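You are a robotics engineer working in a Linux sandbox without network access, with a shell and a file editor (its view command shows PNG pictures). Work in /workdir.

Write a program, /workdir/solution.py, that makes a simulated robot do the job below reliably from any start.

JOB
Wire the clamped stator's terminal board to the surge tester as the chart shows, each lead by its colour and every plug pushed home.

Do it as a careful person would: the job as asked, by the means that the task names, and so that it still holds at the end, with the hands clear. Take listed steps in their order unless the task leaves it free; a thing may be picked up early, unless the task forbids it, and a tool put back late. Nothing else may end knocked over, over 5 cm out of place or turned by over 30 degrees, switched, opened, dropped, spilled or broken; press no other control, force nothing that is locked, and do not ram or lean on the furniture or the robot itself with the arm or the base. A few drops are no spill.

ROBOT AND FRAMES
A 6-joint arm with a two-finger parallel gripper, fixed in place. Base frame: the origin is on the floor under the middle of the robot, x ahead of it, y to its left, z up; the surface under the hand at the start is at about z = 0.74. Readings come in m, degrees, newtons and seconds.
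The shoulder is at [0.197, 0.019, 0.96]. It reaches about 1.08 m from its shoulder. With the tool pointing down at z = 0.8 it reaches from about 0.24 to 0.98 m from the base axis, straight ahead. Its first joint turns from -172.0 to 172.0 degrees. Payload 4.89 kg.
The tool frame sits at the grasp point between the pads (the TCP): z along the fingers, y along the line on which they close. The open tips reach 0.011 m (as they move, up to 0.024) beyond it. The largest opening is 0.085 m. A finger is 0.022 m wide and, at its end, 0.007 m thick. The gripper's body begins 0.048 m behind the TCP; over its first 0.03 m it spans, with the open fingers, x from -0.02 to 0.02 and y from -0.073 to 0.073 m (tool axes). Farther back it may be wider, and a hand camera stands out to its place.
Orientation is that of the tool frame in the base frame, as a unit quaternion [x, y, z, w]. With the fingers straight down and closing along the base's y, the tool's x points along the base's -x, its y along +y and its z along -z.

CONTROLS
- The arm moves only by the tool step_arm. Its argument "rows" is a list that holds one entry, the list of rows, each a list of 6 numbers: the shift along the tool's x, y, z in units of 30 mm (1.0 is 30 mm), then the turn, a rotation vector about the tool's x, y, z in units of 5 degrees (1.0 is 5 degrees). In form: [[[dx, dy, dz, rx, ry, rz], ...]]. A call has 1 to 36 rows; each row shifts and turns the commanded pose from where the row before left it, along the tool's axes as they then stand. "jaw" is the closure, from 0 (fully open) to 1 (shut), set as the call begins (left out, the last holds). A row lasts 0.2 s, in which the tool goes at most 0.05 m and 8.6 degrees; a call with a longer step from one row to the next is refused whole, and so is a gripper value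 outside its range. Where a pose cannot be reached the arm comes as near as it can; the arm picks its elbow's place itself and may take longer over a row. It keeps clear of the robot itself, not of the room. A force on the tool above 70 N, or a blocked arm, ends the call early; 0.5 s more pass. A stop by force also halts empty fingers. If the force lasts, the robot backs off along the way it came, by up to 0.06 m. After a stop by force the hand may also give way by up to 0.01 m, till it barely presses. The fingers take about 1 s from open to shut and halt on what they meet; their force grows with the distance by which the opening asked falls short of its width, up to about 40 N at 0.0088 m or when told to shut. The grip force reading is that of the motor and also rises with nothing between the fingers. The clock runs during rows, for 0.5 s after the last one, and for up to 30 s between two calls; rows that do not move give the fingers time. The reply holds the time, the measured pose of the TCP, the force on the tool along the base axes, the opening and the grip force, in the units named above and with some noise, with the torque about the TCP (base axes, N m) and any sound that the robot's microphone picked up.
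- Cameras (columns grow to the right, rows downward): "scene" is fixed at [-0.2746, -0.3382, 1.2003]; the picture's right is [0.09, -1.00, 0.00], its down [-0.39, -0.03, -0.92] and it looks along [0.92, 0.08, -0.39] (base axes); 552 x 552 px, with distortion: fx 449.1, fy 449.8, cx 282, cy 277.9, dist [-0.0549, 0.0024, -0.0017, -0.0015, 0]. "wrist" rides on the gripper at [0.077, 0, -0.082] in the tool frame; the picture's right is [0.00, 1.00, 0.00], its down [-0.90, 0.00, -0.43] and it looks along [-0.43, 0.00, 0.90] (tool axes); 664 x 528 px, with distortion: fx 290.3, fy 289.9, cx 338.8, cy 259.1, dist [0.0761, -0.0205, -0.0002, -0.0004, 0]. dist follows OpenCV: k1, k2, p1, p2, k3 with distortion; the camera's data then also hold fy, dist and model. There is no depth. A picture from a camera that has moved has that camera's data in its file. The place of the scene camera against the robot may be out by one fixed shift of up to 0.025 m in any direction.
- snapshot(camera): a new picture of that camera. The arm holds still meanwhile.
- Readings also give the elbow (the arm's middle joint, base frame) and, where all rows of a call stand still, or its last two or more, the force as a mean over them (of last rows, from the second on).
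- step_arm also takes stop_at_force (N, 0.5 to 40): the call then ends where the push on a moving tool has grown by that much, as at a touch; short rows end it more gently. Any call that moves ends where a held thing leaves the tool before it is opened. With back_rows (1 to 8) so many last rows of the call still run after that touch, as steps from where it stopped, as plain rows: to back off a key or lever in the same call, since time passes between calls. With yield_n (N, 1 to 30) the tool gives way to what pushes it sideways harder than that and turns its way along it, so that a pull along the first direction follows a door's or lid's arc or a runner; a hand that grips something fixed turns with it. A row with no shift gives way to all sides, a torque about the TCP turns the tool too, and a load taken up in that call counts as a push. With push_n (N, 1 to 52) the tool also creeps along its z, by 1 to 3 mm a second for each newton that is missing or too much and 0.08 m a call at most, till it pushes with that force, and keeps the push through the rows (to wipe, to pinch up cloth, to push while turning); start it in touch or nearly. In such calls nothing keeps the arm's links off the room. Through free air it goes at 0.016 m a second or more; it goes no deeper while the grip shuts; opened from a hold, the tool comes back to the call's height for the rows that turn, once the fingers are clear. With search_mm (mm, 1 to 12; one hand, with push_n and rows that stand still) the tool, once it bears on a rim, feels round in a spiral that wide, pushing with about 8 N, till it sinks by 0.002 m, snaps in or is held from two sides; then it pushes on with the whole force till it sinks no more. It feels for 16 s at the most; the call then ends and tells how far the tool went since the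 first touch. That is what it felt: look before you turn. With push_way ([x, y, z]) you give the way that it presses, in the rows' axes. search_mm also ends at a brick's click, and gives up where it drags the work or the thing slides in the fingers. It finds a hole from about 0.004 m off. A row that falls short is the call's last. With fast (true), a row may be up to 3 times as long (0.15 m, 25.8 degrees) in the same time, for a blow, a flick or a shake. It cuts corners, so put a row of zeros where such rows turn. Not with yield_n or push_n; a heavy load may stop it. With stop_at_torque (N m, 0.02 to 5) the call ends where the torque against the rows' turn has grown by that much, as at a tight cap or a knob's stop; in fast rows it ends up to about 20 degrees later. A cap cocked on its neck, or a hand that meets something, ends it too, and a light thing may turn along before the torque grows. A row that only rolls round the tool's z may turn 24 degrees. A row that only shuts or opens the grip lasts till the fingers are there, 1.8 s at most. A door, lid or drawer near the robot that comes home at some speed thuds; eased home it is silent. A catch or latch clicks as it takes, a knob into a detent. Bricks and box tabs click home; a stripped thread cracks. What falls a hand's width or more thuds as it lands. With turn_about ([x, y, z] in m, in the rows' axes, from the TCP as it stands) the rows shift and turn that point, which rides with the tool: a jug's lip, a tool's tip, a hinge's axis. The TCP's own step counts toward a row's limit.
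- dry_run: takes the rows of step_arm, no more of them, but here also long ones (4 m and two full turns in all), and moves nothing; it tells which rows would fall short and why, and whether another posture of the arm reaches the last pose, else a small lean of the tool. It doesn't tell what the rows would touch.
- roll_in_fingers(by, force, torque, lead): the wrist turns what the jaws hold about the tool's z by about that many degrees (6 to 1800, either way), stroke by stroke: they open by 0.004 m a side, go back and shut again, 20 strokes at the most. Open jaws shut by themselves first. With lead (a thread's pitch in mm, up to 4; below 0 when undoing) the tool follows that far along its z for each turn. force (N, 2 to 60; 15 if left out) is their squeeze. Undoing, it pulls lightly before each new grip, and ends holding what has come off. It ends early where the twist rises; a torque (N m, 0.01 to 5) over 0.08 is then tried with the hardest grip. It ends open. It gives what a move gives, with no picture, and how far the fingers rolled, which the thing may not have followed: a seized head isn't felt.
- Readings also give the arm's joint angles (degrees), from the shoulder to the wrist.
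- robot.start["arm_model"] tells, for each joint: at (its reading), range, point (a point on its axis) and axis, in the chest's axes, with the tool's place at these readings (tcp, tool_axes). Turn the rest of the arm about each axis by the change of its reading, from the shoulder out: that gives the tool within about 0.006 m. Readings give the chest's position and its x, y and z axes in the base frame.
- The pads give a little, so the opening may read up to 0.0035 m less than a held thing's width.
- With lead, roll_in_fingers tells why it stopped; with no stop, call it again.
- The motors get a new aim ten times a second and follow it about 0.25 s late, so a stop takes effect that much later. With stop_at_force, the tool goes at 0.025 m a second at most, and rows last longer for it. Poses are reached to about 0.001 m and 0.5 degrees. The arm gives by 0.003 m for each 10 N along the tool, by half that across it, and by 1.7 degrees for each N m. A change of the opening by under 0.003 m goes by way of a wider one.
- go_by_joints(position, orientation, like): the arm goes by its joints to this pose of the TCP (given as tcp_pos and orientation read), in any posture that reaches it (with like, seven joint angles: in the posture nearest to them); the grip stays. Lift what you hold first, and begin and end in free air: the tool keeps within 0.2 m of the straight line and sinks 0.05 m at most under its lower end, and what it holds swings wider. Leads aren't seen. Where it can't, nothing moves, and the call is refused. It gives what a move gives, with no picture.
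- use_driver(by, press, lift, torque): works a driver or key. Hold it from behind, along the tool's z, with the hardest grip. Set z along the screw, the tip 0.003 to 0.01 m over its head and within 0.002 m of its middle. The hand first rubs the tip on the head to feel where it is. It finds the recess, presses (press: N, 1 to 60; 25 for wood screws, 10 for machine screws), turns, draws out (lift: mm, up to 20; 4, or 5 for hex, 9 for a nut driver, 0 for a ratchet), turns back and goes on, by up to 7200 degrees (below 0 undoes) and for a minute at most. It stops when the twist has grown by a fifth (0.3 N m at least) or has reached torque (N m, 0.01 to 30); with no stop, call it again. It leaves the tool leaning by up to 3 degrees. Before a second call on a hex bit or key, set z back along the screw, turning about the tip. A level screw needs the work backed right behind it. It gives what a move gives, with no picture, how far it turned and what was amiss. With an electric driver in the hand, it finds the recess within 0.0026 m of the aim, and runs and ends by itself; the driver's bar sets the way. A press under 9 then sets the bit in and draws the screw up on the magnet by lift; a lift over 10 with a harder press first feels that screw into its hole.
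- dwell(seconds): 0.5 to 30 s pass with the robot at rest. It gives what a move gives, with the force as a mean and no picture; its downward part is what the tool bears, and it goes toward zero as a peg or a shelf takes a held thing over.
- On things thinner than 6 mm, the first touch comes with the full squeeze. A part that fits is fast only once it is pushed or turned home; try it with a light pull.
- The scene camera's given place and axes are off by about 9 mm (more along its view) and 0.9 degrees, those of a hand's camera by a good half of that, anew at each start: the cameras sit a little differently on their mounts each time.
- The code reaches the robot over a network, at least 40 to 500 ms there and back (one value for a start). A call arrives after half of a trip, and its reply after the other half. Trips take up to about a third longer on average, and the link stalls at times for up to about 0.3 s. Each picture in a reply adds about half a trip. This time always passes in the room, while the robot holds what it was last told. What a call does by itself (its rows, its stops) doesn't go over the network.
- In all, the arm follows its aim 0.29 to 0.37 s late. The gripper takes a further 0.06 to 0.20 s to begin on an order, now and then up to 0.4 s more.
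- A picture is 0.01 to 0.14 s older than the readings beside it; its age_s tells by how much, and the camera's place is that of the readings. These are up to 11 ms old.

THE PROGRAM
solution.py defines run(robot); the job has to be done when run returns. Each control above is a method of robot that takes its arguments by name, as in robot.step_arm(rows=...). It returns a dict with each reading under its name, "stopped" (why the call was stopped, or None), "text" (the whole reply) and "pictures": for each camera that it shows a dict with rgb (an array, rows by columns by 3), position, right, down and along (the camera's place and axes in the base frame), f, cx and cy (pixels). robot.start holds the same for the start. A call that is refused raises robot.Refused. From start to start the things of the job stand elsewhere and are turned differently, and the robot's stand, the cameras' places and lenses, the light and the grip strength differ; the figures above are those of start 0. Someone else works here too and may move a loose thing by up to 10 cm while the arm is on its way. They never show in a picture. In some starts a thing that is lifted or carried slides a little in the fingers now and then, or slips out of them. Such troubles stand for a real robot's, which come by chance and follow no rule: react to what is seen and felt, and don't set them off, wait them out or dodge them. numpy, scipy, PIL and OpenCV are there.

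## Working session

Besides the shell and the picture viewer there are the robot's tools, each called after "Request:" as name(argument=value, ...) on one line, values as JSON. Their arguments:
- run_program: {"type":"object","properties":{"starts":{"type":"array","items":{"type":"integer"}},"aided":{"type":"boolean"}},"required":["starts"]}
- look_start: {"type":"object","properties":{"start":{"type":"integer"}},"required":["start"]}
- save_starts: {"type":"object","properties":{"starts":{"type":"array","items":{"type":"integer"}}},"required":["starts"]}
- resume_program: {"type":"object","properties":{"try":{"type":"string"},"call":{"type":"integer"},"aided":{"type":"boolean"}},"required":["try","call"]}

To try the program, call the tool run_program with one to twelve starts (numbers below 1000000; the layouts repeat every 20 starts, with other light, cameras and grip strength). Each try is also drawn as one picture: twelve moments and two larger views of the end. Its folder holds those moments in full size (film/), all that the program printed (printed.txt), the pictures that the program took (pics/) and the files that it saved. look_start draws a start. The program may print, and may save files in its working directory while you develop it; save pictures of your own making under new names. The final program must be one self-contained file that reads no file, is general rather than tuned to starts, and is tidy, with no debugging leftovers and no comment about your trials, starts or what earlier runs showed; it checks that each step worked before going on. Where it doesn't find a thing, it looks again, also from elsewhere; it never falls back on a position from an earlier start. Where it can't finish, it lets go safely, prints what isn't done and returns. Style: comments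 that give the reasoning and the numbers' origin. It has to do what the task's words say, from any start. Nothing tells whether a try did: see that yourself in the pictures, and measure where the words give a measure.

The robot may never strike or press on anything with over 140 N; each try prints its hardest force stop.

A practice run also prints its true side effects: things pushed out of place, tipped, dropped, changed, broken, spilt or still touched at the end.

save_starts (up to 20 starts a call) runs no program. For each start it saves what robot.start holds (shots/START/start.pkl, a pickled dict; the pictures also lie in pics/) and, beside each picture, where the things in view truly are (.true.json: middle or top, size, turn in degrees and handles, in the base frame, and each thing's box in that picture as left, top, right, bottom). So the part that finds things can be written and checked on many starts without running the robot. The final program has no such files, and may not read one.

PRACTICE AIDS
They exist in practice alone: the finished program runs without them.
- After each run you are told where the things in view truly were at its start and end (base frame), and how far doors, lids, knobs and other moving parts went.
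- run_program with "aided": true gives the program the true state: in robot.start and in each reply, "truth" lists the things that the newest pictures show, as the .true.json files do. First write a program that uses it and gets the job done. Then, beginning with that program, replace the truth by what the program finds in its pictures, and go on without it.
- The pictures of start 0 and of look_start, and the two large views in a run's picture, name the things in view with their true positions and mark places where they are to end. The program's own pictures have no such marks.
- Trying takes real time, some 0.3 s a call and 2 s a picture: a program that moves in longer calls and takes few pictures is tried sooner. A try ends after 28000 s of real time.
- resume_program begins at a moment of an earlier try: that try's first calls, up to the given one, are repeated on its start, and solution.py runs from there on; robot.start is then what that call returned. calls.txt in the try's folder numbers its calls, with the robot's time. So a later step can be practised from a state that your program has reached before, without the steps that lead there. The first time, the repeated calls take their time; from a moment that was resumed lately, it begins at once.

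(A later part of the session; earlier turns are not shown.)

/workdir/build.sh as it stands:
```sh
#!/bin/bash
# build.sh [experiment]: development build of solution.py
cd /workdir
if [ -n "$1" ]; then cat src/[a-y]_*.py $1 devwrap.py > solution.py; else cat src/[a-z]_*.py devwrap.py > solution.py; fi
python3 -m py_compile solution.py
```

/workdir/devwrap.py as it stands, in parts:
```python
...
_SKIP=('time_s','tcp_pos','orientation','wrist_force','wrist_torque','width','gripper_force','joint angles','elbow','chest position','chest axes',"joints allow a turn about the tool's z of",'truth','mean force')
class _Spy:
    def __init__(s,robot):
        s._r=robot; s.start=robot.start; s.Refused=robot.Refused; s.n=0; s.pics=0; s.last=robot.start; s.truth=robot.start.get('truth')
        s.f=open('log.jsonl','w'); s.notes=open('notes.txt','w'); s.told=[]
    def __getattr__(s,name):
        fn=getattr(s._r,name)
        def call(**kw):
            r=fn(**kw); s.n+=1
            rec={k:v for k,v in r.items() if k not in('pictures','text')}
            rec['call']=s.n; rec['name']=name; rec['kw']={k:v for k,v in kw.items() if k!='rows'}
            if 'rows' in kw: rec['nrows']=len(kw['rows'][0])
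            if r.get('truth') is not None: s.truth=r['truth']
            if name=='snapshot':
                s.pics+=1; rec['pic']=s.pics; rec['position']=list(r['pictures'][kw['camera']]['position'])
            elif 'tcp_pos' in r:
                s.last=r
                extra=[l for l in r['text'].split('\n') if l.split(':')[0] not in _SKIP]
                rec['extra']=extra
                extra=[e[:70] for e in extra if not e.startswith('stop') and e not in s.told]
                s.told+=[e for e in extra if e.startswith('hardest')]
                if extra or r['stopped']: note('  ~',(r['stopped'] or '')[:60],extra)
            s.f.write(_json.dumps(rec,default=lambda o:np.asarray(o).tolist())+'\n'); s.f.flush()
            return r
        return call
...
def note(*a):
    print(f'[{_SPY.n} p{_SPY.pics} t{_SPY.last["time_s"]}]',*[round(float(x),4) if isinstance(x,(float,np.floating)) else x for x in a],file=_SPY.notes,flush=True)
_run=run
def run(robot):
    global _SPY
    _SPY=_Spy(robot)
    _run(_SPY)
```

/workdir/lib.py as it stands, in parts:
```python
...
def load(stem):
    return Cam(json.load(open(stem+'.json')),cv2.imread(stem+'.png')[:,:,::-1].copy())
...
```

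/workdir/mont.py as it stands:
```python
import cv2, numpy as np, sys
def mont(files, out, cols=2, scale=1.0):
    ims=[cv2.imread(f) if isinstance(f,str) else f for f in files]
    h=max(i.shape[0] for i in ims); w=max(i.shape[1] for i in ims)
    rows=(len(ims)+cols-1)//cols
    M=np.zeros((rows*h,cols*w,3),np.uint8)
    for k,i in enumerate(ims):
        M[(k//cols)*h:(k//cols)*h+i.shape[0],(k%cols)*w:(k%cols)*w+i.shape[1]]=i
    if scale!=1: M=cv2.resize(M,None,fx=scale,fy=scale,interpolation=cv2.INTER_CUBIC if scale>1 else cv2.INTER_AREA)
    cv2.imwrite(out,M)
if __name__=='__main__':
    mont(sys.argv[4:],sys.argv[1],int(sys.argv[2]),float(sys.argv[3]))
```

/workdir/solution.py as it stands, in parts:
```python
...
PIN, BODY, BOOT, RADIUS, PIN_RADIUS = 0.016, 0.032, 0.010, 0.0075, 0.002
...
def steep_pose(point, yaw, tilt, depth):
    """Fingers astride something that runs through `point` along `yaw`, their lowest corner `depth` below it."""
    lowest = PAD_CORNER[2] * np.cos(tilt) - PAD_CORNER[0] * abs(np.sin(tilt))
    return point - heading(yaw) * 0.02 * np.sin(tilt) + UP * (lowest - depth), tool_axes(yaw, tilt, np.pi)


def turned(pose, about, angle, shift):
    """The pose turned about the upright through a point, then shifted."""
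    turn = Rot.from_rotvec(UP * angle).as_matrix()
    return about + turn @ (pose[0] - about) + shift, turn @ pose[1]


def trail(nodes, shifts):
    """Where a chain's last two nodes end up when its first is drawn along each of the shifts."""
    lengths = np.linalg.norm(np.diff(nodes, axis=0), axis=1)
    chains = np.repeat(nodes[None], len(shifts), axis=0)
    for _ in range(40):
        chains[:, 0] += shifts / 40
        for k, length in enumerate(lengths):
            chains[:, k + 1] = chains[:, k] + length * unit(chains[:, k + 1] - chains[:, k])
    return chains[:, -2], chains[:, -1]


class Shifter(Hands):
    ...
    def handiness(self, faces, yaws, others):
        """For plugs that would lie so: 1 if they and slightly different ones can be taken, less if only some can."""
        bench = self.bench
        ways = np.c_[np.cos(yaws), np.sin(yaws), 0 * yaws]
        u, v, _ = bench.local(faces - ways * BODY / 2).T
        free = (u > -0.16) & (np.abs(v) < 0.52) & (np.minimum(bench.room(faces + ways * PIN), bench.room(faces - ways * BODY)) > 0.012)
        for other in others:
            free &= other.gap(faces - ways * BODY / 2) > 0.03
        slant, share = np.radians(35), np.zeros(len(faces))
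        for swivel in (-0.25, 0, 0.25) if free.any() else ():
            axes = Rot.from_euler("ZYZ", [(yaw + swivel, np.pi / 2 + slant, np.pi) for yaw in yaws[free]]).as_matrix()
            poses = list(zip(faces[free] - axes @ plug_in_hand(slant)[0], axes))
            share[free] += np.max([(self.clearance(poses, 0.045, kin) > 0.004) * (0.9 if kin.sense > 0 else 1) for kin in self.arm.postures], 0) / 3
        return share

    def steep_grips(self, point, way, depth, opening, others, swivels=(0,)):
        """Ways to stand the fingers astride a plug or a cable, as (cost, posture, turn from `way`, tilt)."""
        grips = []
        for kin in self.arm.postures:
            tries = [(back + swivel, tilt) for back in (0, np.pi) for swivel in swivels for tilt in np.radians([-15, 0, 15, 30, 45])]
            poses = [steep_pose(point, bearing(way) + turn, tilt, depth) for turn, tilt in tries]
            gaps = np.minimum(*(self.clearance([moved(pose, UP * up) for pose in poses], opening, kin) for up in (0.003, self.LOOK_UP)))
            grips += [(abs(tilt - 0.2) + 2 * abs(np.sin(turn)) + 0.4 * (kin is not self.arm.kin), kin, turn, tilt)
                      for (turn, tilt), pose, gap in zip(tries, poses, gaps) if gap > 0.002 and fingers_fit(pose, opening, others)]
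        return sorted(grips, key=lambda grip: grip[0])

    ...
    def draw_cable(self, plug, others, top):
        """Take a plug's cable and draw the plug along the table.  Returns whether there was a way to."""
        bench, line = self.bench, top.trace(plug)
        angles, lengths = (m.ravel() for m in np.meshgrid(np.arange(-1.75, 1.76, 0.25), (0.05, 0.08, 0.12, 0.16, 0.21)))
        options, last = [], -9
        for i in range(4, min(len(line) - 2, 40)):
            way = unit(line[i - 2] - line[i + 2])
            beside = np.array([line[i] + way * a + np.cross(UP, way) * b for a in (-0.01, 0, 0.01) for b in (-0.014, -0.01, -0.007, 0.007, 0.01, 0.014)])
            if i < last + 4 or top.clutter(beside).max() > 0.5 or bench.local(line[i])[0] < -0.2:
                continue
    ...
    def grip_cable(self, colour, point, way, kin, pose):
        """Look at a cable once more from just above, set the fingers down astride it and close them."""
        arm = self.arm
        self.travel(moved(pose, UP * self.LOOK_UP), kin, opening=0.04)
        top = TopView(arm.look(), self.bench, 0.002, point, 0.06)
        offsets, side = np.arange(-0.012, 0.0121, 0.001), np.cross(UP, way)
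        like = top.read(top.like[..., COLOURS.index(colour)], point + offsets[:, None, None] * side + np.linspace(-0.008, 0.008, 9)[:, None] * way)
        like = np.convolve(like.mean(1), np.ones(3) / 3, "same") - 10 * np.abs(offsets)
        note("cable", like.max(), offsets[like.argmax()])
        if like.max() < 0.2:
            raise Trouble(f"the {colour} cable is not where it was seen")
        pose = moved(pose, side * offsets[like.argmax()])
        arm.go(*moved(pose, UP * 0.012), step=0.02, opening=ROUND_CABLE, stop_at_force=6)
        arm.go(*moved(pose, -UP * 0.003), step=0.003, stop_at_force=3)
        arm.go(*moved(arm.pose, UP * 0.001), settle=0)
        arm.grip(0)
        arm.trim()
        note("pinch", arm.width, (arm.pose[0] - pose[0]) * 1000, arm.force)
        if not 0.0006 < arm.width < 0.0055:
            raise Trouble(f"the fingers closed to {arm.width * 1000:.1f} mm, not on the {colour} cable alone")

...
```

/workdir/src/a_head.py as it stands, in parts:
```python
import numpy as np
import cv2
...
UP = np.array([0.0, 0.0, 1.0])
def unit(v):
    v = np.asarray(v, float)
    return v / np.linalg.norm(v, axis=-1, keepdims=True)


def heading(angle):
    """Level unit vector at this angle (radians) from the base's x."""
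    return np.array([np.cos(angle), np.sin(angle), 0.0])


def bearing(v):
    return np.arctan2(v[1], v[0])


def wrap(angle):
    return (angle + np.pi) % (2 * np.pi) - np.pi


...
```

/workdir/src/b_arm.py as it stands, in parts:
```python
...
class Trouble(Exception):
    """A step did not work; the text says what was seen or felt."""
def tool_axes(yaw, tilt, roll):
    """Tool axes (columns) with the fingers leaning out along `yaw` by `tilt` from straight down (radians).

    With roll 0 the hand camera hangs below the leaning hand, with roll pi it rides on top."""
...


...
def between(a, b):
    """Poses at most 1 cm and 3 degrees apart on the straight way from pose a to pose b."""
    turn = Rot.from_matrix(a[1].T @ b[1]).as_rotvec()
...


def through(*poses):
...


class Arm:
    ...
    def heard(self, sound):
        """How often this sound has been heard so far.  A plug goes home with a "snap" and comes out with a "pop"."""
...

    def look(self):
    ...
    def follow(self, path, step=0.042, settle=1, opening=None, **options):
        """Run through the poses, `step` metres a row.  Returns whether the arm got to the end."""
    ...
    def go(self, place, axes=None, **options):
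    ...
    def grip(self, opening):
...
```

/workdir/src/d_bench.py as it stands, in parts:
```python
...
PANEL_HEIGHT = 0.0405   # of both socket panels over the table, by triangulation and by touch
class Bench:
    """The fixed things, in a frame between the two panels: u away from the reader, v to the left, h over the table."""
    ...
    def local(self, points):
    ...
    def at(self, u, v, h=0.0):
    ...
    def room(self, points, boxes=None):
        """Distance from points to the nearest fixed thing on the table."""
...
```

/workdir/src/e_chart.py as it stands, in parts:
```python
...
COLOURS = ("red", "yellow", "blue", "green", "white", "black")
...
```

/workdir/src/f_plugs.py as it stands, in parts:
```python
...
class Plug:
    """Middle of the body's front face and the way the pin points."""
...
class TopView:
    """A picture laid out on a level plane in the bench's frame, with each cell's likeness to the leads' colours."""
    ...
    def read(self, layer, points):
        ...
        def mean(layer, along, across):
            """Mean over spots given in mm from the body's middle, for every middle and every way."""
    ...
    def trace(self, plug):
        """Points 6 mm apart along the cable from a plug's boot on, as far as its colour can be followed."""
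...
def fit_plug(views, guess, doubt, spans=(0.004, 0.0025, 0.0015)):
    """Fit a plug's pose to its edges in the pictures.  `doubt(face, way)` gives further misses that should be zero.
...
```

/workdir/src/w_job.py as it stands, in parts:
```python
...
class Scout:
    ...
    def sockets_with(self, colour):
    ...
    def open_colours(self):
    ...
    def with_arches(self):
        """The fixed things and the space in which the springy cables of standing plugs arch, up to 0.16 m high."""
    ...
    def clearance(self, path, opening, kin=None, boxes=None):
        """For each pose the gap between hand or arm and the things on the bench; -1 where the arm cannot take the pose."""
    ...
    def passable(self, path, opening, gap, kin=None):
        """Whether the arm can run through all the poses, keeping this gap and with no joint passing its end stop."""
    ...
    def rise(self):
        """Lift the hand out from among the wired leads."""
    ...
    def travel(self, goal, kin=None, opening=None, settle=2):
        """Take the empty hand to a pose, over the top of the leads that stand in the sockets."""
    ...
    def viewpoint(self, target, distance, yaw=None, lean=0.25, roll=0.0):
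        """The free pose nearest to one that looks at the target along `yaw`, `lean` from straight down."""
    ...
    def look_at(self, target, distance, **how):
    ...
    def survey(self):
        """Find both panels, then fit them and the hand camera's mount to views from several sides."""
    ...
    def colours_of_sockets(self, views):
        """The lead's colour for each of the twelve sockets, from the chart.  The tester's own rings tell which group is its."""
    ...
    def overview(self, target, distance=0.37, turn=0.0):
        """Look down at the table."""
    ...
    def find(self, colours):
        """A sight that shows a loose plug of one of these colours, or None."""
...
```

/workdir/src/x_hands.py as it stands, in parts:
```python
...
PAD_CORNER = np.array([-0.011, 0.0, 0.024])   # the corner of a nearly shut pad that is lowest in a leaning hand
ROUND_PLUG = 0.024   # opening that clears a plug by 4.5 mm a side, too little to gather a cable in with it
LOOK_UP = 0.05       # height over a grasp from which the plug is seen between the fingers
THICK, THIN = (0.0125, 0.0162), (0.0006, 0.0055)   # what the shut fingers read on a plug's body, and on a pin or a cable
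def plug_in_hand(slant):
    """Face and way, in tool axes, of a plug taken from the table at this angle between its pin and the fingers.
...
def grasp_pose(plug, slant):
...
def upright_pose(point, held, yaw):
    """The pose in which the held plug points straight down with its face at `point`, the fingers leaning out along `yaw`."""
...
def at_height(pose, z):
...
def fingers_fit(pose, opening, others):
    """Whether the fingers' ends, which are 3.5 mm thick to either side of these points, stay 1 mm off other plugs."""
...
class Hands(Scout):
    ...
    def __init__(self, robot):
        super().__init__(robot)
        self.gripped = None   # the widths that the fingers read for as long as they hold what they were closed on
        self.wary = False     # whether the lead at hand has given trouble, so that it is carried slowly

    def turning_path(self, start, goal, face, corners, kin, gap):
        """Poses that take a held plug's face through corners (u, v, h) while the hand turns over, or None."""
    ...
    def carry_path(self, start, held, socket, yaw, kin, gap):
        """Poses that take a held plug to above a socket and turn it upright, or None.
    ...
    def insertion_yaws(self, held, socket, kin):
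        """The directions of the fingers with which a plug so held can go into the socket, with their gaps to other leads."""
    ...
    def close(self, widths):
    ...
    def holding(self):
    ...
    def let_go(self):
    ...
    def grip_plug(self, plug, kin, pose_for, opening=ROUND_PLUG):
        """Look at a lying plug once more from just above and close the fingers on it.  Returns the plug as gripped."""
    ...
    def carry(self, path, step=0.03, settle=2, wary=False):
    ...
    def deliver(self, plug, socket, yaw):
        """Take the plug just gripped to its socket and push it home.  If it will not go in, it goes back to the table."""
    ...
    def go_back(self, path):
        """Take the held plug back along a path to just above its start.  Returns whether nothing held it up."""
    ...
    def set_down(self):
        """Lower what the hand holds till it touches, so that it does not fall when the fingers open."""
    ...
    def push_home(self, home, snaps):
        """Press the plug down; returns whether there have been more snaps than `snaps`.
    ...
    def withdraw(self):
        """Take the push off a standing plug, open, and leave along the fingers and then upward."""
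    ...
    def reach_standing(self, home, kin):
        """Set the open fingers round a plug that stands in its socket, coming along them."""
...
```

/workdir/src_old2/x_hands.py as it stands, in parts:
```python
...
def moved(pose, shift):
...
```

```bash
cd /workdir && cat > src/y_shift.py <<'EOF'

# ---------------------------------------------------------------- moving a plug that lies awkwardly

LEAD = 0.45           # length of a cable
ROUND_CABLE = 0.016   # opening that clears a cable by 6 mm a side
ROUND_PIN = 0.009     # opening with which a finger fits between the pins of two plugs that touch
CAGE = 0.018          # opening in which a lying plug is loose but cannot swing away


def steep_pose(point, yaw, tilt, depth):
    """Fingers astride something that runs through `point` along `yaw`, their lowest corner `depth` below it."""
    lowest = PAD_CORNER[2] * np.cos(tilt) - PAD_CORNER[0] * abs(np.sin(tilt))
    return point - heading(yaw) * 0.02 * np.sin(tilt) + UP * (lowest - depth), tool_axes(yaw, tilt, np.pi)


def turned(pose, about, angle, shift):
    """The pose turned about the upright through a point, then shifted."""
    turn = Rot.from_rotvec(UP * angle).as_matrix()
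    return about + turn @ (pose[0] - about) + shift, turn @ pose[1]


def trail(nodes, shifts):
    """Where a chain's last two nodes end up when its first is drawn along each of the shifts."""
    lengths = np.linalg.norm(np.diff(nodes, axis=0), axis=1)
    chains = np.repeat(nodes[None], len(shifts), axis=0)
    for _ in range(40):
        chains[:, 0] += shifts / 40
        for k, length in enumerate(lengths):
            chains[:, k + 1] = chains[:, k] + length * unit(chains[:, k + 1] - chains[:, k])
    return chains[:, -2], chains[:, -1]


class Shifter(Hands):
    """Brings a plug that the leaning hand cannot take to where it can."""

    def __init__(self, robot):
        super().__init__(robot)
        self.spots = []   # where something has been gripped or laid since the last plug went home

    def worn(self, points, radius):
        """How often each of these places has been tried in vain."""
        return sum((np.linalg.norm(points - spot, axis=-1) < radius for spot in self.spots), np.zeros(np.shape(points)[:-1]))

    def handiness(self, middles, yaws, others):
        """For plugs that would lie so: 1 if they and slightly different ones can be taken, less if only some can."""
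        bench = self.bench
        ways = np.c_[np.cos(yaws), np.sin(yaws), 0 * yaws]
        faces = middles + ways * BODY / 2
        u, v, _ = bench.local(middles).T
        # The table ends 0.21 m in front of the panels' middle and 0.6 m to either side.
        free = (u > -0.15) & (np.abs(v) < 0.52) & (np.minimum(bench.room(faces + ways * PIN), bench.room(faces - ways * BODY)) > 0.012)
        for other in others:
            free &= other.gap(middles) > 0.03
        slant, share = np.radians(35), np.zeros(len(faces))
        for swivel in (-0.25, 0, 0.25) if free.any() else ():
            axes = Rot.from_euler("ZYZ", [(yaw + swivel, np.pi / 2 + slant, np.pi) for yaw in yaws[free]]).as_matrix()
            poses = list(zip(faces[free] - axes @ plug_in_hand(slant)[0], axes))
            share[free] += np.max([(self.clearance(poses, 0.045, kin) > 0.004) * (0.9 if kin.sense > 0 else 1) for kin in self.arm.postures], 0) / 3
        return share

    def steep_grips(self, point, way, depth, opening, others, tilts, swivels=(0,)):
        """Ways to stand the fingers astride a plug or a cable, as (cost, posture, turn from `way`, tilt)."""
        grips = []
        for kin in self.arm.postures:
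            tries = [(back + swivel, tilt) for back in (0, np.pi) for swivel in swivels for tilt in np.radians(tilts)]
            poses = [steep_pose(point, bearing(way) + turn, tilt, depth) for turn, tilt in tries]
            gaps = np.minimum(*(self.clearance([moved(pose, UP * up) for pose in poses], opening, kin) for up in (0.003, LOOK_UP)))
            grips += [(abs(tilt - 0.2) + 2 * abs(np.sin(turn)) + 0.4 * (kin is not self.arm.kin), kin, turn, tilt)
                      for (turn, tilt), pose, gap in zip(tries, poses, gaps) if gap > 0.002 and fingers_fit(pose, opening, others)]
        return sorted(grips, key=lambda grip: grip[0])

    def slack(self, colour, points, spent=0.0):
        """How much cable is left over between points and the lead's standing plug, from which 0.1 m goes to come down."""
        mates = self.sockets_with(colour)
        if not mates:
            return np.ones(np.shape(points)[:-1])
        return LEAD - spent - 0.10 - np.linalg.norm((points - self.bench.sockets[mates[0]])[..., :2], axis=-1)

    def handy_places(self, plug, sight, socket):
        """Ways in which this plug could lie instead and be taken to its socket, the least trouble first."""
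        bench, others = self.bench, sight.others(plug)
        u, v, turn = (m.ravel() for m in np.meshgrid(np.arange(-0.12, 0.15, 0.03), np.arange(-0.48, 0.49, 0.03), np.arange(-1.2, 1.21, 0.3)))
        places, yaws = bench.origin + np.c_[u, v, 0 * u + RADIUS] @ bench.frame, bench.yaw + turn
        ways = np.c_[np.cos(yaws), np.sin(yaws), 0 * yaws]
        far = np.linalg.norm(places - plug.middle, axis=1)
        clutter = np.max([sight.cables.clutter(places + ways * a + np.cross(UP, ways) * b) for a in (-0.015, 0, 0.015) for b in (-0.015, 0, 0.015)], 0)
        cost = (5 * far + 0.7 * np.abs(wrap(yaws - bearing(plug.way))) + 0.5 * clutter + 0.3 * np.abs(turn)
                + 0.5 * self.worn(places, 0.04) + 0.5 * (np.abs(v) < 0.2) * bool(self.standing))
        order = np.flatnonzero((far > 0.025) & (far < 0.45) & (self.slack(plug.colour, places) > 0))
        order = order[np.argsort(cost[order])][:1200]
        handy = self.handiness(places[order], yaws[order], others)
        tried = []
        for k in order[np.argsort(cost[order] + 3 * (1 - handy) + 99 * (handy < 0.5))][:np.sum(handy >= 0.5)]:
            if len(tried) < 25 and not any(np.linalg.norm(places[k] - places[t]) < 0.035 and abs(turn[k] - turn[t]) < 0.35 for t in tried):
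                tried.append(k)
                laid = Plug(plug.colour, places[k] + ways[k] * BODY / 2, ways[k])
                if self.plan(laid, others, socket):
                    yield laid

    def hop(self, start, end, kin):
        """Poses that lift a held plug as little as will do and lower it to just above another place, or None."""
        for height in (0.03, 0.08, 0.14, 0.18):
            a, b = (at_height(pose, max(pose[0][2] + 0.015, end[0][2] + height)) for pose in (start, end))
            path = through(moved(start, UP * 0.004), a, b, moved(end, UP * 0.01))
            if self.passable(path, 0.03, 0.002, kin) and (height == 0.18 or self.clearance(between(a, b), 0.03, kin, self.with_arches()).min() > -0.05):
                return path
        return None

    def move_plug(self, plug, sight, socket):
        """Take a plug from above, by its body or else by its pin, and lay it in a handy place.  Returns whether there was a way to."""
        others = sight.others(plug)
        grips = [(cost + extra + 0.8 * bool(turn) + self.worn(plug.at(along), 0.01), along, opening, kin, turn, tilt)
                 for extra, along, opening, tilts in ((0, -BODY / 2, ROUND_PLUG, (-15, 0, 15, 30, 45)), (1.2, PIN, ROUND_PIN, (-15, 0, 15)))
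                 for cost, kin, turn, tilt in self.steep_grips(plug.at(along), plug.way, 0.0065, opening, others, tilts)]
        for laid in self.handy_places(plug, sight, socket) if grips else ():
            for _, along, opening, kin, turn, tilt in sorted(grips, key=lambda grip: grip[0])[:12]:
                def pose_for(p):
                    return steep_pose(p.at(along), bearing(p.way) + turn, tilt, 0.0065)

                path = self.hop(pose_for(plug), pose_for(laid), kin)
                if path:
                    note("move", self.bench.local(plug.middle), self.bench.local(laid.middle), np.degrees(wrap(bearing(laid.way) - bearing(plug.way))), along, kin.sense, turn, tilt)
                    self.spots += [plug.at(along), laid.middle]
                    self.grip_plug(plug, kin, pose_for, opening)
                    self.carry(path, step=0.02, settle=1, wary=True)
                    self.arm.go(*pose_for(laid), step=0.004, stop_at_force=3)
                    self.last_seen[plug.colour] = laid.middle
                    if along > 0 or turn or not self.lean_over(laid, others, socket):
                        self.let_go()
                    return True
        return False

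    def lean_over(self, plug, others, socket):
        """Change to the leaning grasp without letting the plug free, since its cable would spring back; then put it in."""
        arm = self.arm
        plan = self.plan(plug, others, socket, [arm.kin])
        if not plan:
            return False
        _, slant, yaw = plan
        grasp = grasp_pose(plug, slant)
        # The pads' corner sags by 2 mm as the hand leans over.
        path = through(arm.aim, moved(arm.aim, UP * 0.003), moved(grasp, UP * 0.003), grasp)
        if not self.passable(path, CAGE, 0):
            return False
        self.gripped = None
        arm.grip(CAGE)
        if not arm.follow(path, settle=2, stop_at_force=7) and arm.pose[0][2] > grasp[0][2] + 0.004:
            return False
        note("lean", np.degrees(slant), np.degrees(yaw - self.bench.yaw), (arm.pose[0] - grasp[0]) * 1000)
        arm.look()
        self.close(THICK)
        self.deliver(Plug(plug.colour, plug.face, heading(bearing(arm.pose[1][:, 2]))), socket, yaw)
        return True

    def draw_cable(self, plug, sight, socket):
        """Take a plug's cable and draw the plug along the table.  Returns whether there was a way to."""
        bench, line, others = self.bench, sight.cables.trace(plug), sight.others(plug)
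        angles, lengths = (m.ravel() for m in np.meshgrid(np.arange(-1.75, 1.76, 0.25), (0.05, 0.08, 0.12, 0.16, 0.21)))
        options, last = [], -9
        for i in range(4, min(len(line) - 2, 40)):
            way = unit(line[i - 2] - line[i + 2])
            beside = np.array([line[i] + way * a + np.cross(UP, way) * b for a in (-0.01, 0, 0.01) for b in (-0.014, -0.01, -0.007, 0.007, 0.01, 0.014)])
            if i < last + 4 or sight.cables.clutter(beside).max() > 0.5 or bench.local(line[i])[0] < -0.2:
                continue
            grips = self.steep_grips(line[i], way, 0.001, ROUND_CABLE, others + [plug], (-15, 0, 15, 30, 45, 60), (0, -0.4, 0.4, -0.8, 0.8))
            if not grips:
                continue
            last = i
            shifts = np.array([heading(bearing(-way) + a) * d for a, d in zip(angles, lengths)])
            boots, middles = trail(np.vstack([line[i:2:-5], line[0], np.r_[plug.middle[:2], line[0, 2]]]), shifts)
            handy = self.handiness(middles + UP * 0.0055, np.arctan2(*(middles - boots).T[1::-1]), others)
            slack = self.slack(plug.colour, line[i] + shifts, 0.006 * i)
            good = (bench.local(line[i] + shifts)[:, 0] > -0.19) & (slack > min(0, self.slack(plug.colour, line[i], 0.006 * i)))
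            good &= (handy > 0.25) & (np.linalg.norm(middles - plug.middle, axis=1) > 0.025)
            cost = grips[0][0] + 0.02 * i + self.worn(line[i], 0.015) + 3 * lengths + 0.3 * np.abs(angles) + 3 * (1 - handy)
            options += [(cost[k], line[i], way, grips, shifts[k], angles[k], middles[k]) for k in np.flatnonzero(good)]
        for _, point, way, grips, shift, angle, middle in sorted(options, key=lambda o: o[0])[:60]:
            for _, kin, turn, tilt in grips[:4]:
                pose = steep_pose(point, bearing(way) + turn, tilt, 0.001)
                # The hand turns with the cable, so that no kink is left to spring back.
                for share in (1, 0.5, 0):
                    end = turned(pose, point, share * np.clip(angle, -1, 1), shift + UP * 0.008)
                    if self.passable(between(moved(pose, UP * 0.008), end), ROUND_CABLE, 0.003, kin):
                        note("draw", len(line), bench.local(point), shift @ bench.frame.T, bench.local(middle), kin.sense, turn, tilt)
                        self.spots.append(point)
                        self.grip_cable(plug.colour, point, way, kin, pose)
                        self.arm.go(*moved(self.arm.aim, UP * 0.008), settle=0)
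                        self.arm.go(*end, step=0.02, stop_at_force=5)
                        self.let_go()
                        self.last_seen[plug.colour] = middle
                        return True
        return False

    def grip_cable(self, colour, point, way, kin, pose):
        """Look at a cable once more from just above, set the fingers down astride it and close them."""
        arm = self.arm
        self.travel(moved(pose, UP * LOOK_UP), kin, opening=ROUND_PLUG)
        top = TopView(arm.look(), self.bench, 0.002, point, 0.06)
        offsets, side = np.arange(-0.012, 0.0121, 0.001), np.cross(UP, way)
        like = top.read(top.like[..., COLOURS.index(colour)], point + offsets[:, None, None] * side + np.linspace(-0.008, 0.008, 9)[:, None] * way)
        like = np.convolve(like.mean(1), np.ones(3) / 3, "same") - 10 * np.abs(offsets)
        note("cable", like.max(), offsets[like.argmax()])
        if like.max() < 0.2:
            raise Trouble("the cable is not where it was seen")
        pose = moved(pose, side * offsets[like.argmax()])
        arm.go(*moved(pose, UP * 0.012), step=0.02, opening=ROUND_CABLE, stop_at_force=6)
        arm.go(*moved(pose, -UP * 0.003), step=0.003, stop_at_force=3)
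        arm.go(*moved(arm.pose, UP * 0.001), settle=0)
        self.close(THIN)

    def haul_paths(self, socket):
        """How to lay out anew the lead that stands in a socket: (posture, pose at the socket, high path, low path), or None.

        Both paths run from the table to the socket.  Taken backward, the high one lifts the whole lead, lets its
        far plug touch down beside the panels and draws it toward the robot, so that its pin ends up pointing away."""
        bench, point = self.bench, self.bench.sockets[socket]
        loose = [bench.local(self.last_seen[c])[1] for c in self.open_colours() if c in self.last_seen and c != self.standing[socket]]
        sides = sorted((1, -1), key=lambda side: sum(v * side > 0 for v in loose) + np.linalg.norm(bench.at(0, 0.3 * side) - self.base))
        for side, kin, slant, back in product(sides, self.arm.postures, np.radians([35, 45]), (0.12, 0.06, 0.0)):
            held = plug_in_hand(slant)
            lay = grasp_pose(Plug("", bench.at(back - 0.08, 0.27 * side, RADIUS), heading(bench.yaw)), slant)
            corners = [(back - 0.08, 0.27 * side, 0.05), (back - 0.23, 0.31 * side, 0.25), (back, 0.35 * side, 0.44),
                       (back, 0.35 * side, 0.55), (-0.03, bench.local(point)[1], 0.55)]
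            for yaw, _ in sorted(zip(*self.insertion_yaws(held, socket, kin)), key=lambda y: -y[1])[:8]:
                high = self.turning_path(lay, upright_pose(point + UP * 0.09, held, yaw), held[0], corners, kin, 0.002)
                low = high and self.carry_path(lay, held, socket, yaw, kin, 0.002)
                if low:
                    return kin, upright_pose(point, held, yaw), high, low
        return None

    def haul(self, colour):
        """Pull out a lead's standing plug and lay the lead out anew.  Returns whether there was a way to."""
        arm, mates = self.arm, self.sockets_with(colour)
        paths = mates and self.haul_paths(mates[0])
        if not paths:
            return False
        kin, home, high, low = paths
        note("haul", colour, kin.sense, self.bench.local(high[0][0]), np.degrees(bearing(home[1][:, 2]) - self.bench.yaw))
        self.reach_standing(home, kin)
        self.close(THICK)
        pops = arm.heard("pop")
        arm.go(*moved(arm.aim, UP * 0.03), step=0.004)
        if arm.heard("pop") > pops:
            self.pops += 1
            del self.standing[mates[0]]
        if mates[0] in self.standing:
            self.withdraw()
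            raise Trouble("the standing plug did not come out")
        self.last_seen[colour] = high[0][0]
        if not self.go_back(high):
            self.go_back(low)
        self.set_down()
        self.let_go()
        return True
EOF
cat > src/z_run.py <<'EOF'

# ---------------------------------------------------------------- the job

class Job(Shifter):
    """Decides afresh after every step, from what stands in the sockets and what is seen on the table."""

    PATIENCE = 16   # tries for one plug

    def __init__(self, robot):
        super().__init__(robot)
        self.wanted = [None] * 12                       # the chart's colour for each socket
        self.tried = {colour: [] for colour in COLOURS}   # what has been tried since a plug of this colour last went home

    def burden(self, plug, sight):
        """How much it speaks against taking this plug next.

        A cable drags along what lies on it, and an outer plug's cable sweeps its twin against the units.  A lead
        that has been begun is finished before more cables come to lie on it."""
        def out(p):
            return abs(self.bench.local(p.middle)[1])

        covers = sight.cables.covers(plug, [colour for colour in self.open_colours() if colour != plug.colour])
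        sweeps = any(p.colour == plug.colour and out(p) < out(plug) and self.bench.room(p.middle) < 0.09 for p in sight.plugs)
        return (3 * covers + 2 * sweeps + 10 * out(plug) + 5 * (1 - plug.quality)
                - 2.5 * len(self.sockets_with(plug.colour)) + 0.4 * len(self.tried[plug.colour]))

    def socket_for(self, plug):
        """The nearer socket comes first, so that the twin is dragged least."""
        empty = [socket for socket in range(12) if self.wanted[socket] == plug.colour and socket not in self.standing]
        return min(empty, key=lambda socket: np.linalg.norm(self.bench.sockets[socket] - plug.face))

    def choose(self, colours):
        """The colour to work on next, and a sight that shows a loose plug of it, if one was found."""
        begun = [colour for colour in colours if self.sockets_with(colour)]
        sight = self.find(begun or colours)
        if not sight:
            self.phantoms = []
            return min(begun or colours, key=lambda colour: len(self.tried[colour])), None
        plug = min((p for p in sight.plugs if p.colour in colours), key=lambda p: self.burden(p, sight))
        note("seen", [(p.colour, round(p.quality, 2), round(self.burden(p, sight), 1)) for p in sight.plugs], [p.colour for p in sight.doubtful])
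        self.side = np.sign(self.bench.local(plug.face)[1])
        if (self.tried[plug.colour] or plug.quality < 0.9 or unit(sight.eye - plug.face)[2] < 0.8
                or not self.plan(plug, sight.others(plug), self.socket_for(plug))):
            sight = self.overview(plug.middle, 0.25)
            if not any(p.colour == plug.colour and p.gap(plug.middle) < 0.01 for p in sight.plugs):
                self.phantoms.append(plug.middle)
        return plug.colour, sight

    def work_on(self, colour, sight):
        """Do the simplest thing for this lead that is possible and has not failed too often."""
        tried = self.tried[colour]
        self.wary = bool(tried)
        plugs = [p for p in sight.plugs if p.colour == colour] if sight else []
        burdens = [self.burden(p, sight) for p in plugs]
        options = [(rank + burden - min(burdens), way, (plug, sight, self.socket_for(plug))) for plug, burden in zip(plugs, burdens)
                   for way, rank in ((self.connect, 0), (self.move_plug, 1.5), (self.draw_cable, 2.6))]
        if plugs or not sight or tried:
            options.append((3.4, self.haul, (colour,)))
        # After the plug has been shifted, taking it as it lies deserves a fresh try.
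        counts = tried if not tried or tried[-1] == self.connect else [way for way in tried if way != self.connect]
        for _, way, arguments in sorted(options, key=lambda option: option[0] + counts.count(option[1])):
            note("==", colour, arguments[-1], way.__name__, len(plugs), len(tried))
            tried.append(way)
            if way(*arguments):
                return
            tried.pop()
        tried += [None] * (1 if sight else 4)
        raise Trouble("its plug lies where the hand cannot get at it" if plugs else "no loose plug of it was seen")

    def check_standing(self):
        """A plug was heard to pop out.  Feel the standing ones, the least visible first, and press them home."""
        arm, bench = self.arm, self.bench
        view = self.look_at(bench.at(-0.04, 0, PANEL_HEIGHT), 0.33, yaw=bench.yaw, lean=0.3)

        def visible(socket):
            plug = Plug("", bench.sockets[socket], -UP)
            return fit_plug([view], plug, lambda face, way: np.r_[(face - plug.face) / 0.001, way[:2] / 0.02], (0.0015,)).quality

        held = plug_in_hand(np.radians(35))
        for socket in sorted(self.standing, key=visible):
            ways = [(gap - (kin is not arm.kin), kin, yaw) for kin in arm.postures for yaw, gap in zip(*self.insertion_yaws(held, socket, kin))]
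            if self.pops < arm.heard("pop") and ways:
                _, kin, yaw = max(ways, key=lambda way: way[0])
                # Held 5 mm higher than usual, a plug that stands proud can be pushed all the way.
                home = upright_pose(bench.sockets[socket] + UP * 0.005, held, yaw)
                self.reach_standing(home, kin)
                arm.grip(0)
                note("check", socket, arm.width)
                if arm.width < THICK[0]:
                    del self.standing[socket]
                self.pops += socket not in self.standing or self.push_home(home, arm.heard("snap"))
                self.withdraw()
        self.pops = arm.heard("pop")

    def recover(self):
        """After trouble: put down what the hand holds and take the hand away."""
        try:
            if self.holding():
                self.set_down()
            self.let_go()
            self.rise()
        except Trouble as trouble:
            print(trouble)

    def do(self):
        self.wanted = self.colours_of_sockets(self.survey())
        for side in (1, -1):
            self.overview(self.bench.at(0.05, 0.33 * side))
        self.side = -1
        for _ in range(90):
            colours, colour = [c for c in self.open_colours() if len(self.tried[c]) < self.PATIENCE], "a"
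            before = dict(self.standing)
            try:
                if self.pops < self.arm.heard("pop"):
                    self.check_standing()
                elif colours:
                    colour, sight = self.choose(colours)
                    self.work_on(colour, sight)
                else:
                    break
            except Trouble as trouble:
                print(f"{colour} lead: {trouble}")
                note("trouble", trouble)
                self.recover()
            if len(self.standing) > len(before) and self.haul not in self.tried[colour][-3:]:
                self.tried[colour], self.spots = [], []
        self.look_at(self.bench.at(-0.04, 0, PANEL_HEIGHT), 0.33, yaw=self.bench.yaw, lean=0.3)


def run(robot):
    job = Job(robot)
    try:
        job.do()
    except Trouble as trouble:
        print(trouble)
    for socket in range(12):
        if socket not in job.standing:
            print(f"Not done: socket {socket % 6 + 1} of the {'tester' if socket >= 6 else 'terminal board'} lacks its {job.wanted[socket] or ''} plug")
EOF
sed -i 's/^import numpy as np$/from itertools import product\n\nimport numpy as np/' src/a_head.py
python3 - <<'EOF'
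p='/workdir/src/x_hands.py'; s=open(p).read()
s=s.replace('''        self.wary = False     # whether the lead at hand has given trouble, so that it is carried slowly
''','''        self.wary = False     # whether the lead at hand has given trouble, so that it is carried slowly
        self.pops = 0         # how many of the pops heard are accounted for
''')
open(p,'w').write(s)
EOF
./build.sh; cat t5.py | head -40; python3 -c "
import pickle; L=pickle.load(open('/workdir/layouts.pkl','rb')); print(type(L), len(L)); print(L[0] if isinstance(L,list) else list(L.items())[0])" | cut -c1-600
```

```text
from t4 import *
J=job(0); print(J.robot.start['arm_model']['range'], np.degrees(J.arm.kin.joints(*J.arm.pose)), J.robot.start['joint angles'])
for s in range(20):
    J=job(s); b=J.bench; line=[]
    for p in plugs(s,b):
        oks=[]
        for kin in J.arm.postures:
            ok=[]
            for th in (30,35,40,45,50,55):
                g=gp(p,np.radians(th))
                c=J.clearance([g,(g[0]+UP*0.05,g[1])],0.028,kin)
                if c.min()>0.002: ok.append(th)
            oks.append(ok[0] if ok else 99)
        if min(oks)>35: line.append(f"{p.colour[:3]}:{oks} r{np.linalg.norm(p.face[:2]-J.kin.base[:2]):.2f}")
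    print(s,' '.join(line).replace('99','-'))
<class 'dict'> 20
(0, ([array([ 0.69268366, -0.19708096,  0.7805    , -0.76900619]), array([ 0.56432575, -0.32990932,  0.7805    , -0.76952648])], [{'name': 'red test lead', 'centre': [0.843, -0.057, 0.743], 'corners': [[0.771, 0.009, 0.742], [0.898, -0.156, 0.747], [0.928, -0.132, 0.747], [0.793, 0.029, 0.742]], 'top_z': 0.747, 'box': [187, 254, 261, 276]}, {'name': 'red plug', 'centre': [0.945, -0.153, 0.747], 'size': [0.015, 0.015, 0.058], 'yaw': -141.0, 'tilt': 90, 'foot_top_z': [0.74, 0.755], 'box': [254, 249, 271, 256]}, {'name': 'red plug', 'centre': [0.915, -0.177, 0.747], 'size': [0.015, 0.015, 0.058],
```

```bash
cd /workdir && python3 - <<'EOF'
p='src/z_run.py'; s=open(p).read()
a=s.index("        if (self.tried[plug.colour] or plug.quality"); b=s.index("    def work_on(")
s=s[:a]+'''        if (self.tried[plug.colour] or plug.quality < 0.9 or unit(sight.eye - plug.face)[2] < 0.8
                or not self.plan(plug, sight.others(plug), self.socket_for(plug))):
            closer = self.overview(plug.middle, 0.25)
            own = [p for p in closer.plugs if p.colour == plug.colour]
            if all(p.gap(plug.middle) > 0.01 for p in own):
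                self.phantoms.append(plug.middle)
            if own or plug.quality < 0.9:
                sight = closer
        return plug.colour, sight

'''+s[b:]
s=s.replace("        if plugs or not sight or tried:","        if plugs or not sight or len(tried) > 2:")
s=s.replace('''        raise Trouble("its plug lies where the hand cannot get at it" if plugs else "no loose plug of it was seen")''','''        raise Trouble(f"the {colour} plug lies where the hand cannot get at it" if plugs else f"no loose {colour} plug was seen")''')
a=s.index("        self.side = -1\n"); b=s.index("def run(")
s=s[:a]+'''        self.side = -1
        for _ in range(self.STEPS):
            colours, before = [c for c in self.open_colours() if len(self.tried[c]) < self.PATIENCE], set(self.standing)
            try:
                if self.pops < self.arm.heard("pop"):
                    self.check_standing()
                elif colours:
                    self.work_on(*self.choose(colours))
                else:
                    break
            except Trouble as trouble:
                print(f"Trying again: {trouble}")
                note("trouble", trouble)
                self.recover()
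            for socket in set(self.standing) - before:
                self.tried[self.wanted[socket]], self.spots = [], []
        # The hand ends open and well above the leads.
        self.travel(self.viewpoint(self.bench.at(-0.04, 0, PANEL_HEIGHT), 0.35, self.bench.yaw), opening=0.085)


'''+s[b:]
s=s.replace("    PATIENCE = 16   # tries for one plug\n","    PATIENCE, STEPS = 16, 100   # tries for one plug, and for all\n")
open(p,'w').write(s)

p='devwrap.py'; s=open(p).read()
s=s.replace("            r=fn(**kw); s.n+=1\n","            if s.last['time_s']-s.start['time_s']>_LIMIT: raise _Late()\n            r=fn(**kw); s.n+=1\n")
s=s.replace("class _Spy:","_LIMIT=1900\nclass _Late(BaseException): pass\nclass _Spy:")
s=s.replace("    _run(_SPY)","    try: _run(_SPY)\n    except _Late: print('DEV TIME LIMIT')\n    note('end')")
open(p,'w').write(s)
EOF
./build.sh; cat t4.py | head -30
cat > t22.py <<'EOF'
from dev import *
import pickle,time,sys
exec(open('src/z_run.py').read())
L=pickle.load(open('layouts.pkl','rb'))
W=['green','black','white','red','yellow','blue','red','yellow','blue','black','white','green']
class R: pass
def job(s):
    r=R(); r.start=pickle.load(open('shots/%d/start.pkl'%s,'rb')); J=Job(r); J.bench=Bench(L[s][0]); J.wanted=W; J.arm.kin=J.arm.postures[0]; return J
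if __name__=='__main__':
  for s in range(20):
    J=job(s); out=[]; t=time.time()
    for k in (0,1,2,3,4,5,6,7,8,9,10,11):
        J.standing={i:W[i] for i in range(12) if W[i]!=W[k] or i==k}
        p=J.haul_paths(k)
        out.append('-' if not p else '%d:%.2f,%.2f'%(p[0].sense,*J.bench.local(p[2][0][0])[:2]))
    print(s,' '.join(out),round(time.time()-t,1),flush=True)
EOF
timeout 550 python3 t22.py
```

```text
import pickle
from dev import *
B=pickle.load(open('layouts.pkl','rb'))
class R: pass
def job(s):
    r=R(); r.start=pickle.load(open(f'shots/{s}/start.pkl','rb')); J=Job(r); J.bench=Bench(B[s][0]); return J
def plugs(s,b):
    out=[]
    for t in B[s][1]:
        if t['name'].endswith('plug'):
            w=heading(np.radians(t['yaw']+90)); w*=np.sign(w@b.away)
            out.append(Plug(t['name'].split()[0],np.r_[t['centre'][:2],0.7475]+0.013*w,w))
        if t['name']=='green test lead' and not any(p.colour=='green' for p in out):
            c=np.array(t['corners']); c=c[np.argsort(b.local(c)[:,0])]; w=c[2:].mean(0)-c[:2].mean(0); w[2]=0; w=unit(w)
            for k in (2,3): out.append(Plug('green',np.r_[c[k,:2],0.7475]+0.042*w,w))
    return sorted(out,key=lambda p:-b.local(p.face)[1])
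def hold(theta,depth=0.0065,behind=0.023):
    p=np.array([np.sin(theta),0,np.cos(theta)])
    G=np.array([-0.011,0,0.024])+depth*np.array([np.cos(theta),0,-np.sin(theta)])+depth*(np.tan(theta)-1/np.tan(theta))/2*p
    return G+behind*p,p
def gp(p,th):
    F,_=hold(th); Rr=tool_axes(bearing(p.way),np.pi/2-th,np.pi); return p.face-Rr@F,Rr
if __name__=='__main__':
  for s in range(20):
    J=job(s); b=J.bench; line=[]
    for p in plugs(s,b):
        ok=[]
        for th in (25,30,35,40,45,50,55,60):
            g=gp(p,np.radians(th))
            c=J.clearance([g,(g[0]+UP*0.05,g[1])],0.028)
0 1:0.01,0.27 1:0.01,0.27 1:0.01,0.27 1:0.01,0.27 1:0.01,0.27 1:0.01,0.27 1:0.01,0.27 1:0.01,0.27 1:0.01,0.27 1:0.01,0.27 1:0.01,0.27 1:0.01,0.27 35.2
1 1:-0.11,0.27 1:-0.11,0.27 1:-0.05,0.27 1:-0.05,0.27 1:-0.05,0.27 1:-0.05,0.27 1:-0.11,0.27 -1:0.01,-0.27 -1:0.01,-0.27 -1:0.01,-0.27 -1:0.01,-0.27 -1:0.01,-0.27 15.0
2 1:0.01,0.27 1:0.01,0.27 -1:-0.05,-0.27 1:0.01,0.27 1:0.01,0.27 1:0.01,0.27 1:0.01,0.27 -1:-0.05,-0.27 -1:-0.05,-0.27 -1:-0.05,-0.27 -1:-0.05,-0.27 -1:-0.05,-0.27 17.4
3 1:0.01,0.27 1:0.01,0.27 1:0.01,0.27 1:0.01,0.27 1:0.01,0.27 1:0.01,0.27 1:0.01,0.27 1:0.01,0.27 1:0.01,0.27 1:0.01,0.27 1:0.01,0.27 1:0.01,0.27 32.0
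4 1:0.01,0.27 1:0.01,0.27 1:0.01,0.27 1:0.01,0.27 1:0.01,0.27 1:0.01,0.27 -1:0.01,-0.27 -1:0.01,-0.27 -1:0.01,-0.27 -1:0.01,-0.27 -1:0.01,-0.27 -1:0.01,-0.27 12.5
5 1:0.01,0.27 1:0.01,0.27 1:0.01,0.27 1:0.01,0.27 1:0.01,0.27 1:0.01,0.27 1:0.01,0.27 -1:-0.05,-0.27 -1:-0.05,-0.27 1:0.01,0.27 1:0.01,0.27 1:0.01,0.27 29.4
6 1:0.01,0.27 1:0.01,0.27 1:0.01,0.27 1:0.01,0.27 1:0.01,0.27 1:0.01,0.27 1:0.01,0.27 - 1:0.01,0.27 1:0.01,0.27 1:0.01,0.27 1:0.01,0.27 27.6
7 1:0.01,0.27 1:0.01,0.27 1:0.01,0.27 1:0.01,0.27 1:0.01,0.27 1:0.01,0.27 1:0.01,0.27 - 1:0.01,0.27 1:0.01,0.27 1:0.01,0.27 1:0.01,0.27 18.3
8 1:0.01,0.27 1:0.01,0.27 1:0.01,0.27 1:0.01,0.27 1:0.01,0.27 1:0.01,0.27 -1:0.01,-0.27 -1:0.01,-0.27 1:0.01,0.27 1:0.01,0.27 -1:0.01,-0.27 -1:0.01,-0.27 23.4
9 1:0.01,0.27 - - 1:0.01,0.27 1:0.01,0.27 1:0.01,0.27 1:0.01,0.27 - - 1:0.01,0.27 1:0.01,0.27 1:0.01,0.27 32.7
10 1:0.01,0.27 1:0.01,0.27 1:0.01,0.27 1:0.01,0.27 1:0.01,0.27 1:0.01,0.27 1:0.01,0.27 - 1:0.01,0.27 1:0.01,0.27 1:0.01,0.27 1:0.01,0.27 13.6
11 1:0.01,0.27 1:0.01,0.27 1:0.01,0.27 1:0.01,0.27 1:0.01,0.27 1:0.01,0.27 1:0.01,0.27 - 1:0.01,0.27 1:0.01,0.27 1:0.01,0.27 1:0.01,0.27 26.3
12 1:0.01,0.27 1:0.01,0.27 1:0.01,0.27 1:0.01,0.27 1:0.01,0.27 1:0.01,0.27 1:0.01,0.27 - 1:0.01,0.27 1:0.01,0.27 1:0.01,0.27 1:0.01,0.27 24.1
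13 1:0.01,0.27 - - 1:0.01,0.27 1:0.01,0.27 1:0.01,0.27 1:0.01,0.27 - - 1:0.01,0.27 - - 9.1
14 1:0.01,0.27 1:0.01,0.27 1:0.01,0.27 1:0.01,0.27 1:0.01,0.27 1:0.01,0.27 1:0.01,0.27 - - 1:0.01,0.27 1:0.01,0.27 1:0.01,0.27 11.5
15 1:-0.11,0.27 1:-0.11,0.27 1:-0.05,0.27 1:-0.11,0.27 1:-0.05,0.27 1:-0.05,0.27 1:-0.11,0.27 -1:0.01,-0.27 -1:0.01,-0.27 -1:0.01,-0.27 -1:0.01,-0.27 -1:0.01,-0.27 20.5
16 1:0.01,0.27 - - 1:0.01,0.27 1:0.01,0.27 1:0.01,0.27 1:0.01,0.27 - - 1:0.01,0.27 1:0.01,0.27 1:0.01,0.27 26.2
17 1:0.01,0.27 1:0.01,0.27 1:0.01,0.27 1:0.01,0.27 1:0.01,0.27 1:0.01,0.27 1:0.01,0.27 - - 1:0.01,0.27 1:0.01,0.27 1:0.01,0.27 12.4
18 1:0.01,0.27 1:0.01,0.27 1:0.01,0.27 1:0.01,0.27 1:0.01,0.27 1:0.01,0.27 1:0.01,0.27 - - 1:0.01,0.27 1:0.01,0.27 1:0.01,0.27 20.5
19 1:0.01,0.27 1:0.01,0.27 1:0.01,0.27 1:0.01,0.27 1:0.01,0.27 1:0.01,0.27 -1:0.01,-0.27 -1:0.01,-0.27 -1:0.01,-0.27 -1:0.01,-0.27 -1:0.01,-0.27 -1:0.01,-0.27 17.4
```

```bash
cd /workdir && cat > t23.py <<'EOF'
from t22 import *
for s,k in ((9,1),(13,10),(16,7),(6,7),(0,0),(12,3)):
    J=job(s); b=J.bench; J.standing={i:W[i] for i in range(12) if W[i]!=W[k] or i==k}
    print(s,k,'base',b.local(J.base).round(2))
    for kin in J.arm.postures:
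        for sl in (30,35,45):
            held=plug_in_hand(np.radians(sl)); y,g=J.insertion_yaws(held,k,kin)
            okh=[int(J.clearance([upright_pose(b.at(-0.03,b.local(b.sockets[k])[1],0.55),held,a)],0.015,kin)[0]>0) for a in y]
            print('  ',kin.sense,sl,np.degrees(y-b.yaw).round().astype(int),okh)
        for side in (1,-1):
            R_=grasp_pose(Plug('',b.at(0,0),heading(b.yaw)),np.radians(35))[1]
            print('    side',side,[[int(J.clearance([(b.at(u,0.35*side,h)-R_@plug_in_hand(0.6)[0],R_)],0.015,kin)[0]>0) for h in (0.03,0.25,0.44,0.55)] for u in (0.12,0,-0.12)])
EOF
python3 t23.py
```

```text
9 1 base [-0.45 -0.14  0.22]
   -1 30 [-10   0] [0, 0]
   -1 35 [-10   0] [0, 0]
   -1 45 [] []
    side 1 [[1, 1, 1, 0], [1, 1, 1, 0], [1, 1, 0, 0]]
    side -1 [[1, 1, 1, 0], [0, 0, 0, 0], [0, 0, 0, 0]]
   1 30 [-10] [1]
   1 35 [] []
   1 45 [] []
    side 1 [[0, 1, 1, 1], [1, 1, 1, 1], [1, 1, 1, 1]]
    side -1 [[1, 1, 1, 1], [0, 0, 0, 0], [0, 0, 0, 0]]
13 10 base [-0.38 -0.19  0.22]
   -1 30 [-90 -80  80  90] [0, 0, 0, 0]
   -1 35 [-80  80  90] [0, 0, 0]
   -1 45 [80] [0]
    side 1 [[1, 1, 0, 0], [1, 1, 0, 0], [1, 1, 0, 0]]
    side -1 [[1, 1, 1, 0], [0, 1, 0, 0], [0, 0, 0, 0]]
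   1 30 [-90] [1]
   1 35 [] []
   1 45 [] []
    side 1 [[0, 1, 1, 1], [1, 1, 1, 1], [1, 1, 1, 1]]
    side -1 [[0, 0, 1, 1], [0, 0, 1, 1], [0, 0, 0, 0]]
16 7 base [-0.56  0.    0.22]
   -1 30 [-10   0  10] [0, 0, 0]
   -1 35 [-10   0  10] [0, 0, 0]
   -1 45 [] []
    side 1 [[1, 1, 1, 0], [1, 1, 1, 0], [1, 1, 1, 0]]
    side -1 [[1, 1, 1, 0], [1, 0, 0, 0], [0, 0, 0, 0]]
   1 30 [-10   0  10] [1, 1, 1]
   1 35 [10] [1]
   1 45 [] []
    side 1 [[1, 1, 1, 1], [1, 1, 1, 1], [1, 1, 1, 1]]
    side -1 [[1, 1, 1, 1], [1, 0, 0, 0], [0, 0, 0, 0]]
6 7 base [-0.54 -0.16  0.22]
   -1 30 [ 0 10] [0, 0]
   -1 35 [ 0 10] [0, 0]
   -1 45 [] []
    side 1 [[1, 1, 0, 0], [1, 1, 0, 0], [1, 1, 1, 0]]
    side -1 [[1, 1, 1, 0], [1, 1, 1, 0], [0, 0, 0, 0]]
   1 30 [-10   0  10] [1, 1, 1]
   1 35 [] []
   1 45 [] []
    side 1 [[0, 1, 1, 1], [1, 1, 1, 1], [1, 1, 1, 1]]
    side -1 [[1, 1, 1, 1], [0, 0, 1, 1], [0, 0, 0, 0]]
0 0 base [-0.59 -0.21  0.22]
   -1 30 [-10   0  10] [0, 0, 0]
   -1 35 [-10   0  10] [0, 0, 0]
   -1 45 [] []
    side 1 [[1, 0, 0, 0], [1, 1, 0, 0], [1, 1, 0, 0]]
    side -1 [[1, 1, 1, 0], [1, 1, 1, 0], [1, 1, 1, 0]]
   1 30 [-90 -80 -70 -10   0  10] [0, 0, 0, 1, 1, 1]
   1 35 [-90 -80 -70 -10   0  10] [0, 0, 0, 1, 1, 1]
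   1 45 [-90 -80 -70] [0, 0, 0]
    side 1 [[0, 1, 1, 1], [1, 1, 1, 1], [1, 1, 1, 1]]
    side -1 [[1, 1, 1, 1], [1, 1, 1, 1], [0, 0, 1, 1]]
12 3 base [-0.52 -0.21  0.22]
   -1 30 [-40 -30 -20 -10   0  10  80  90] [0, 0, 0, 0, 0, 0, 0, 0]
   -1 35 [-40 -30 -20 -10   0  10  80  90] [0, 0, 0, 0, 0, 0, 0, 0]
   -1 45 [-40 -30 -20 -10   0  10  80] [0, 0, 0, 0, 0, 0, 0]
    side 1 [[1, 1, 0, 0], [1, 1, 0, 0], [1, 1, 0, 0]]
    side -1 [[1, 1, 1, 0], [1, 1, 1, 0], [0, 0, 0, 0]]
   1 30 [-90 -80 -70 -60 -50 -40 -30 -20 -10   0  10  80  90] [0, 0, 1, 1, 1, 1, 1, 1, 1, 1, 1, 1, 1]
   1 35 [-90 -80 -70 -60 -50 -40 -30 -20 -10   0  10  80  90] [0, 0, 1, 1, 1, 1, 1, 1, 1, 1, 1, 1, 1]
   1 45 [-90 -80 -70 -60 -50 -40 -30 -20 -10   0  10  80] [0, 0, 1, 1, 1, 1, 1, 1, 1, 1, 1, 1]
    side 1 [[0, 1, 1, 1], [1, 1, 1, 1], [1, 1, 1, 1]]
    side -1 [[1, 1, 1, 1], [0, 0, 1, 1], [0, 0, 0, 0]]
```

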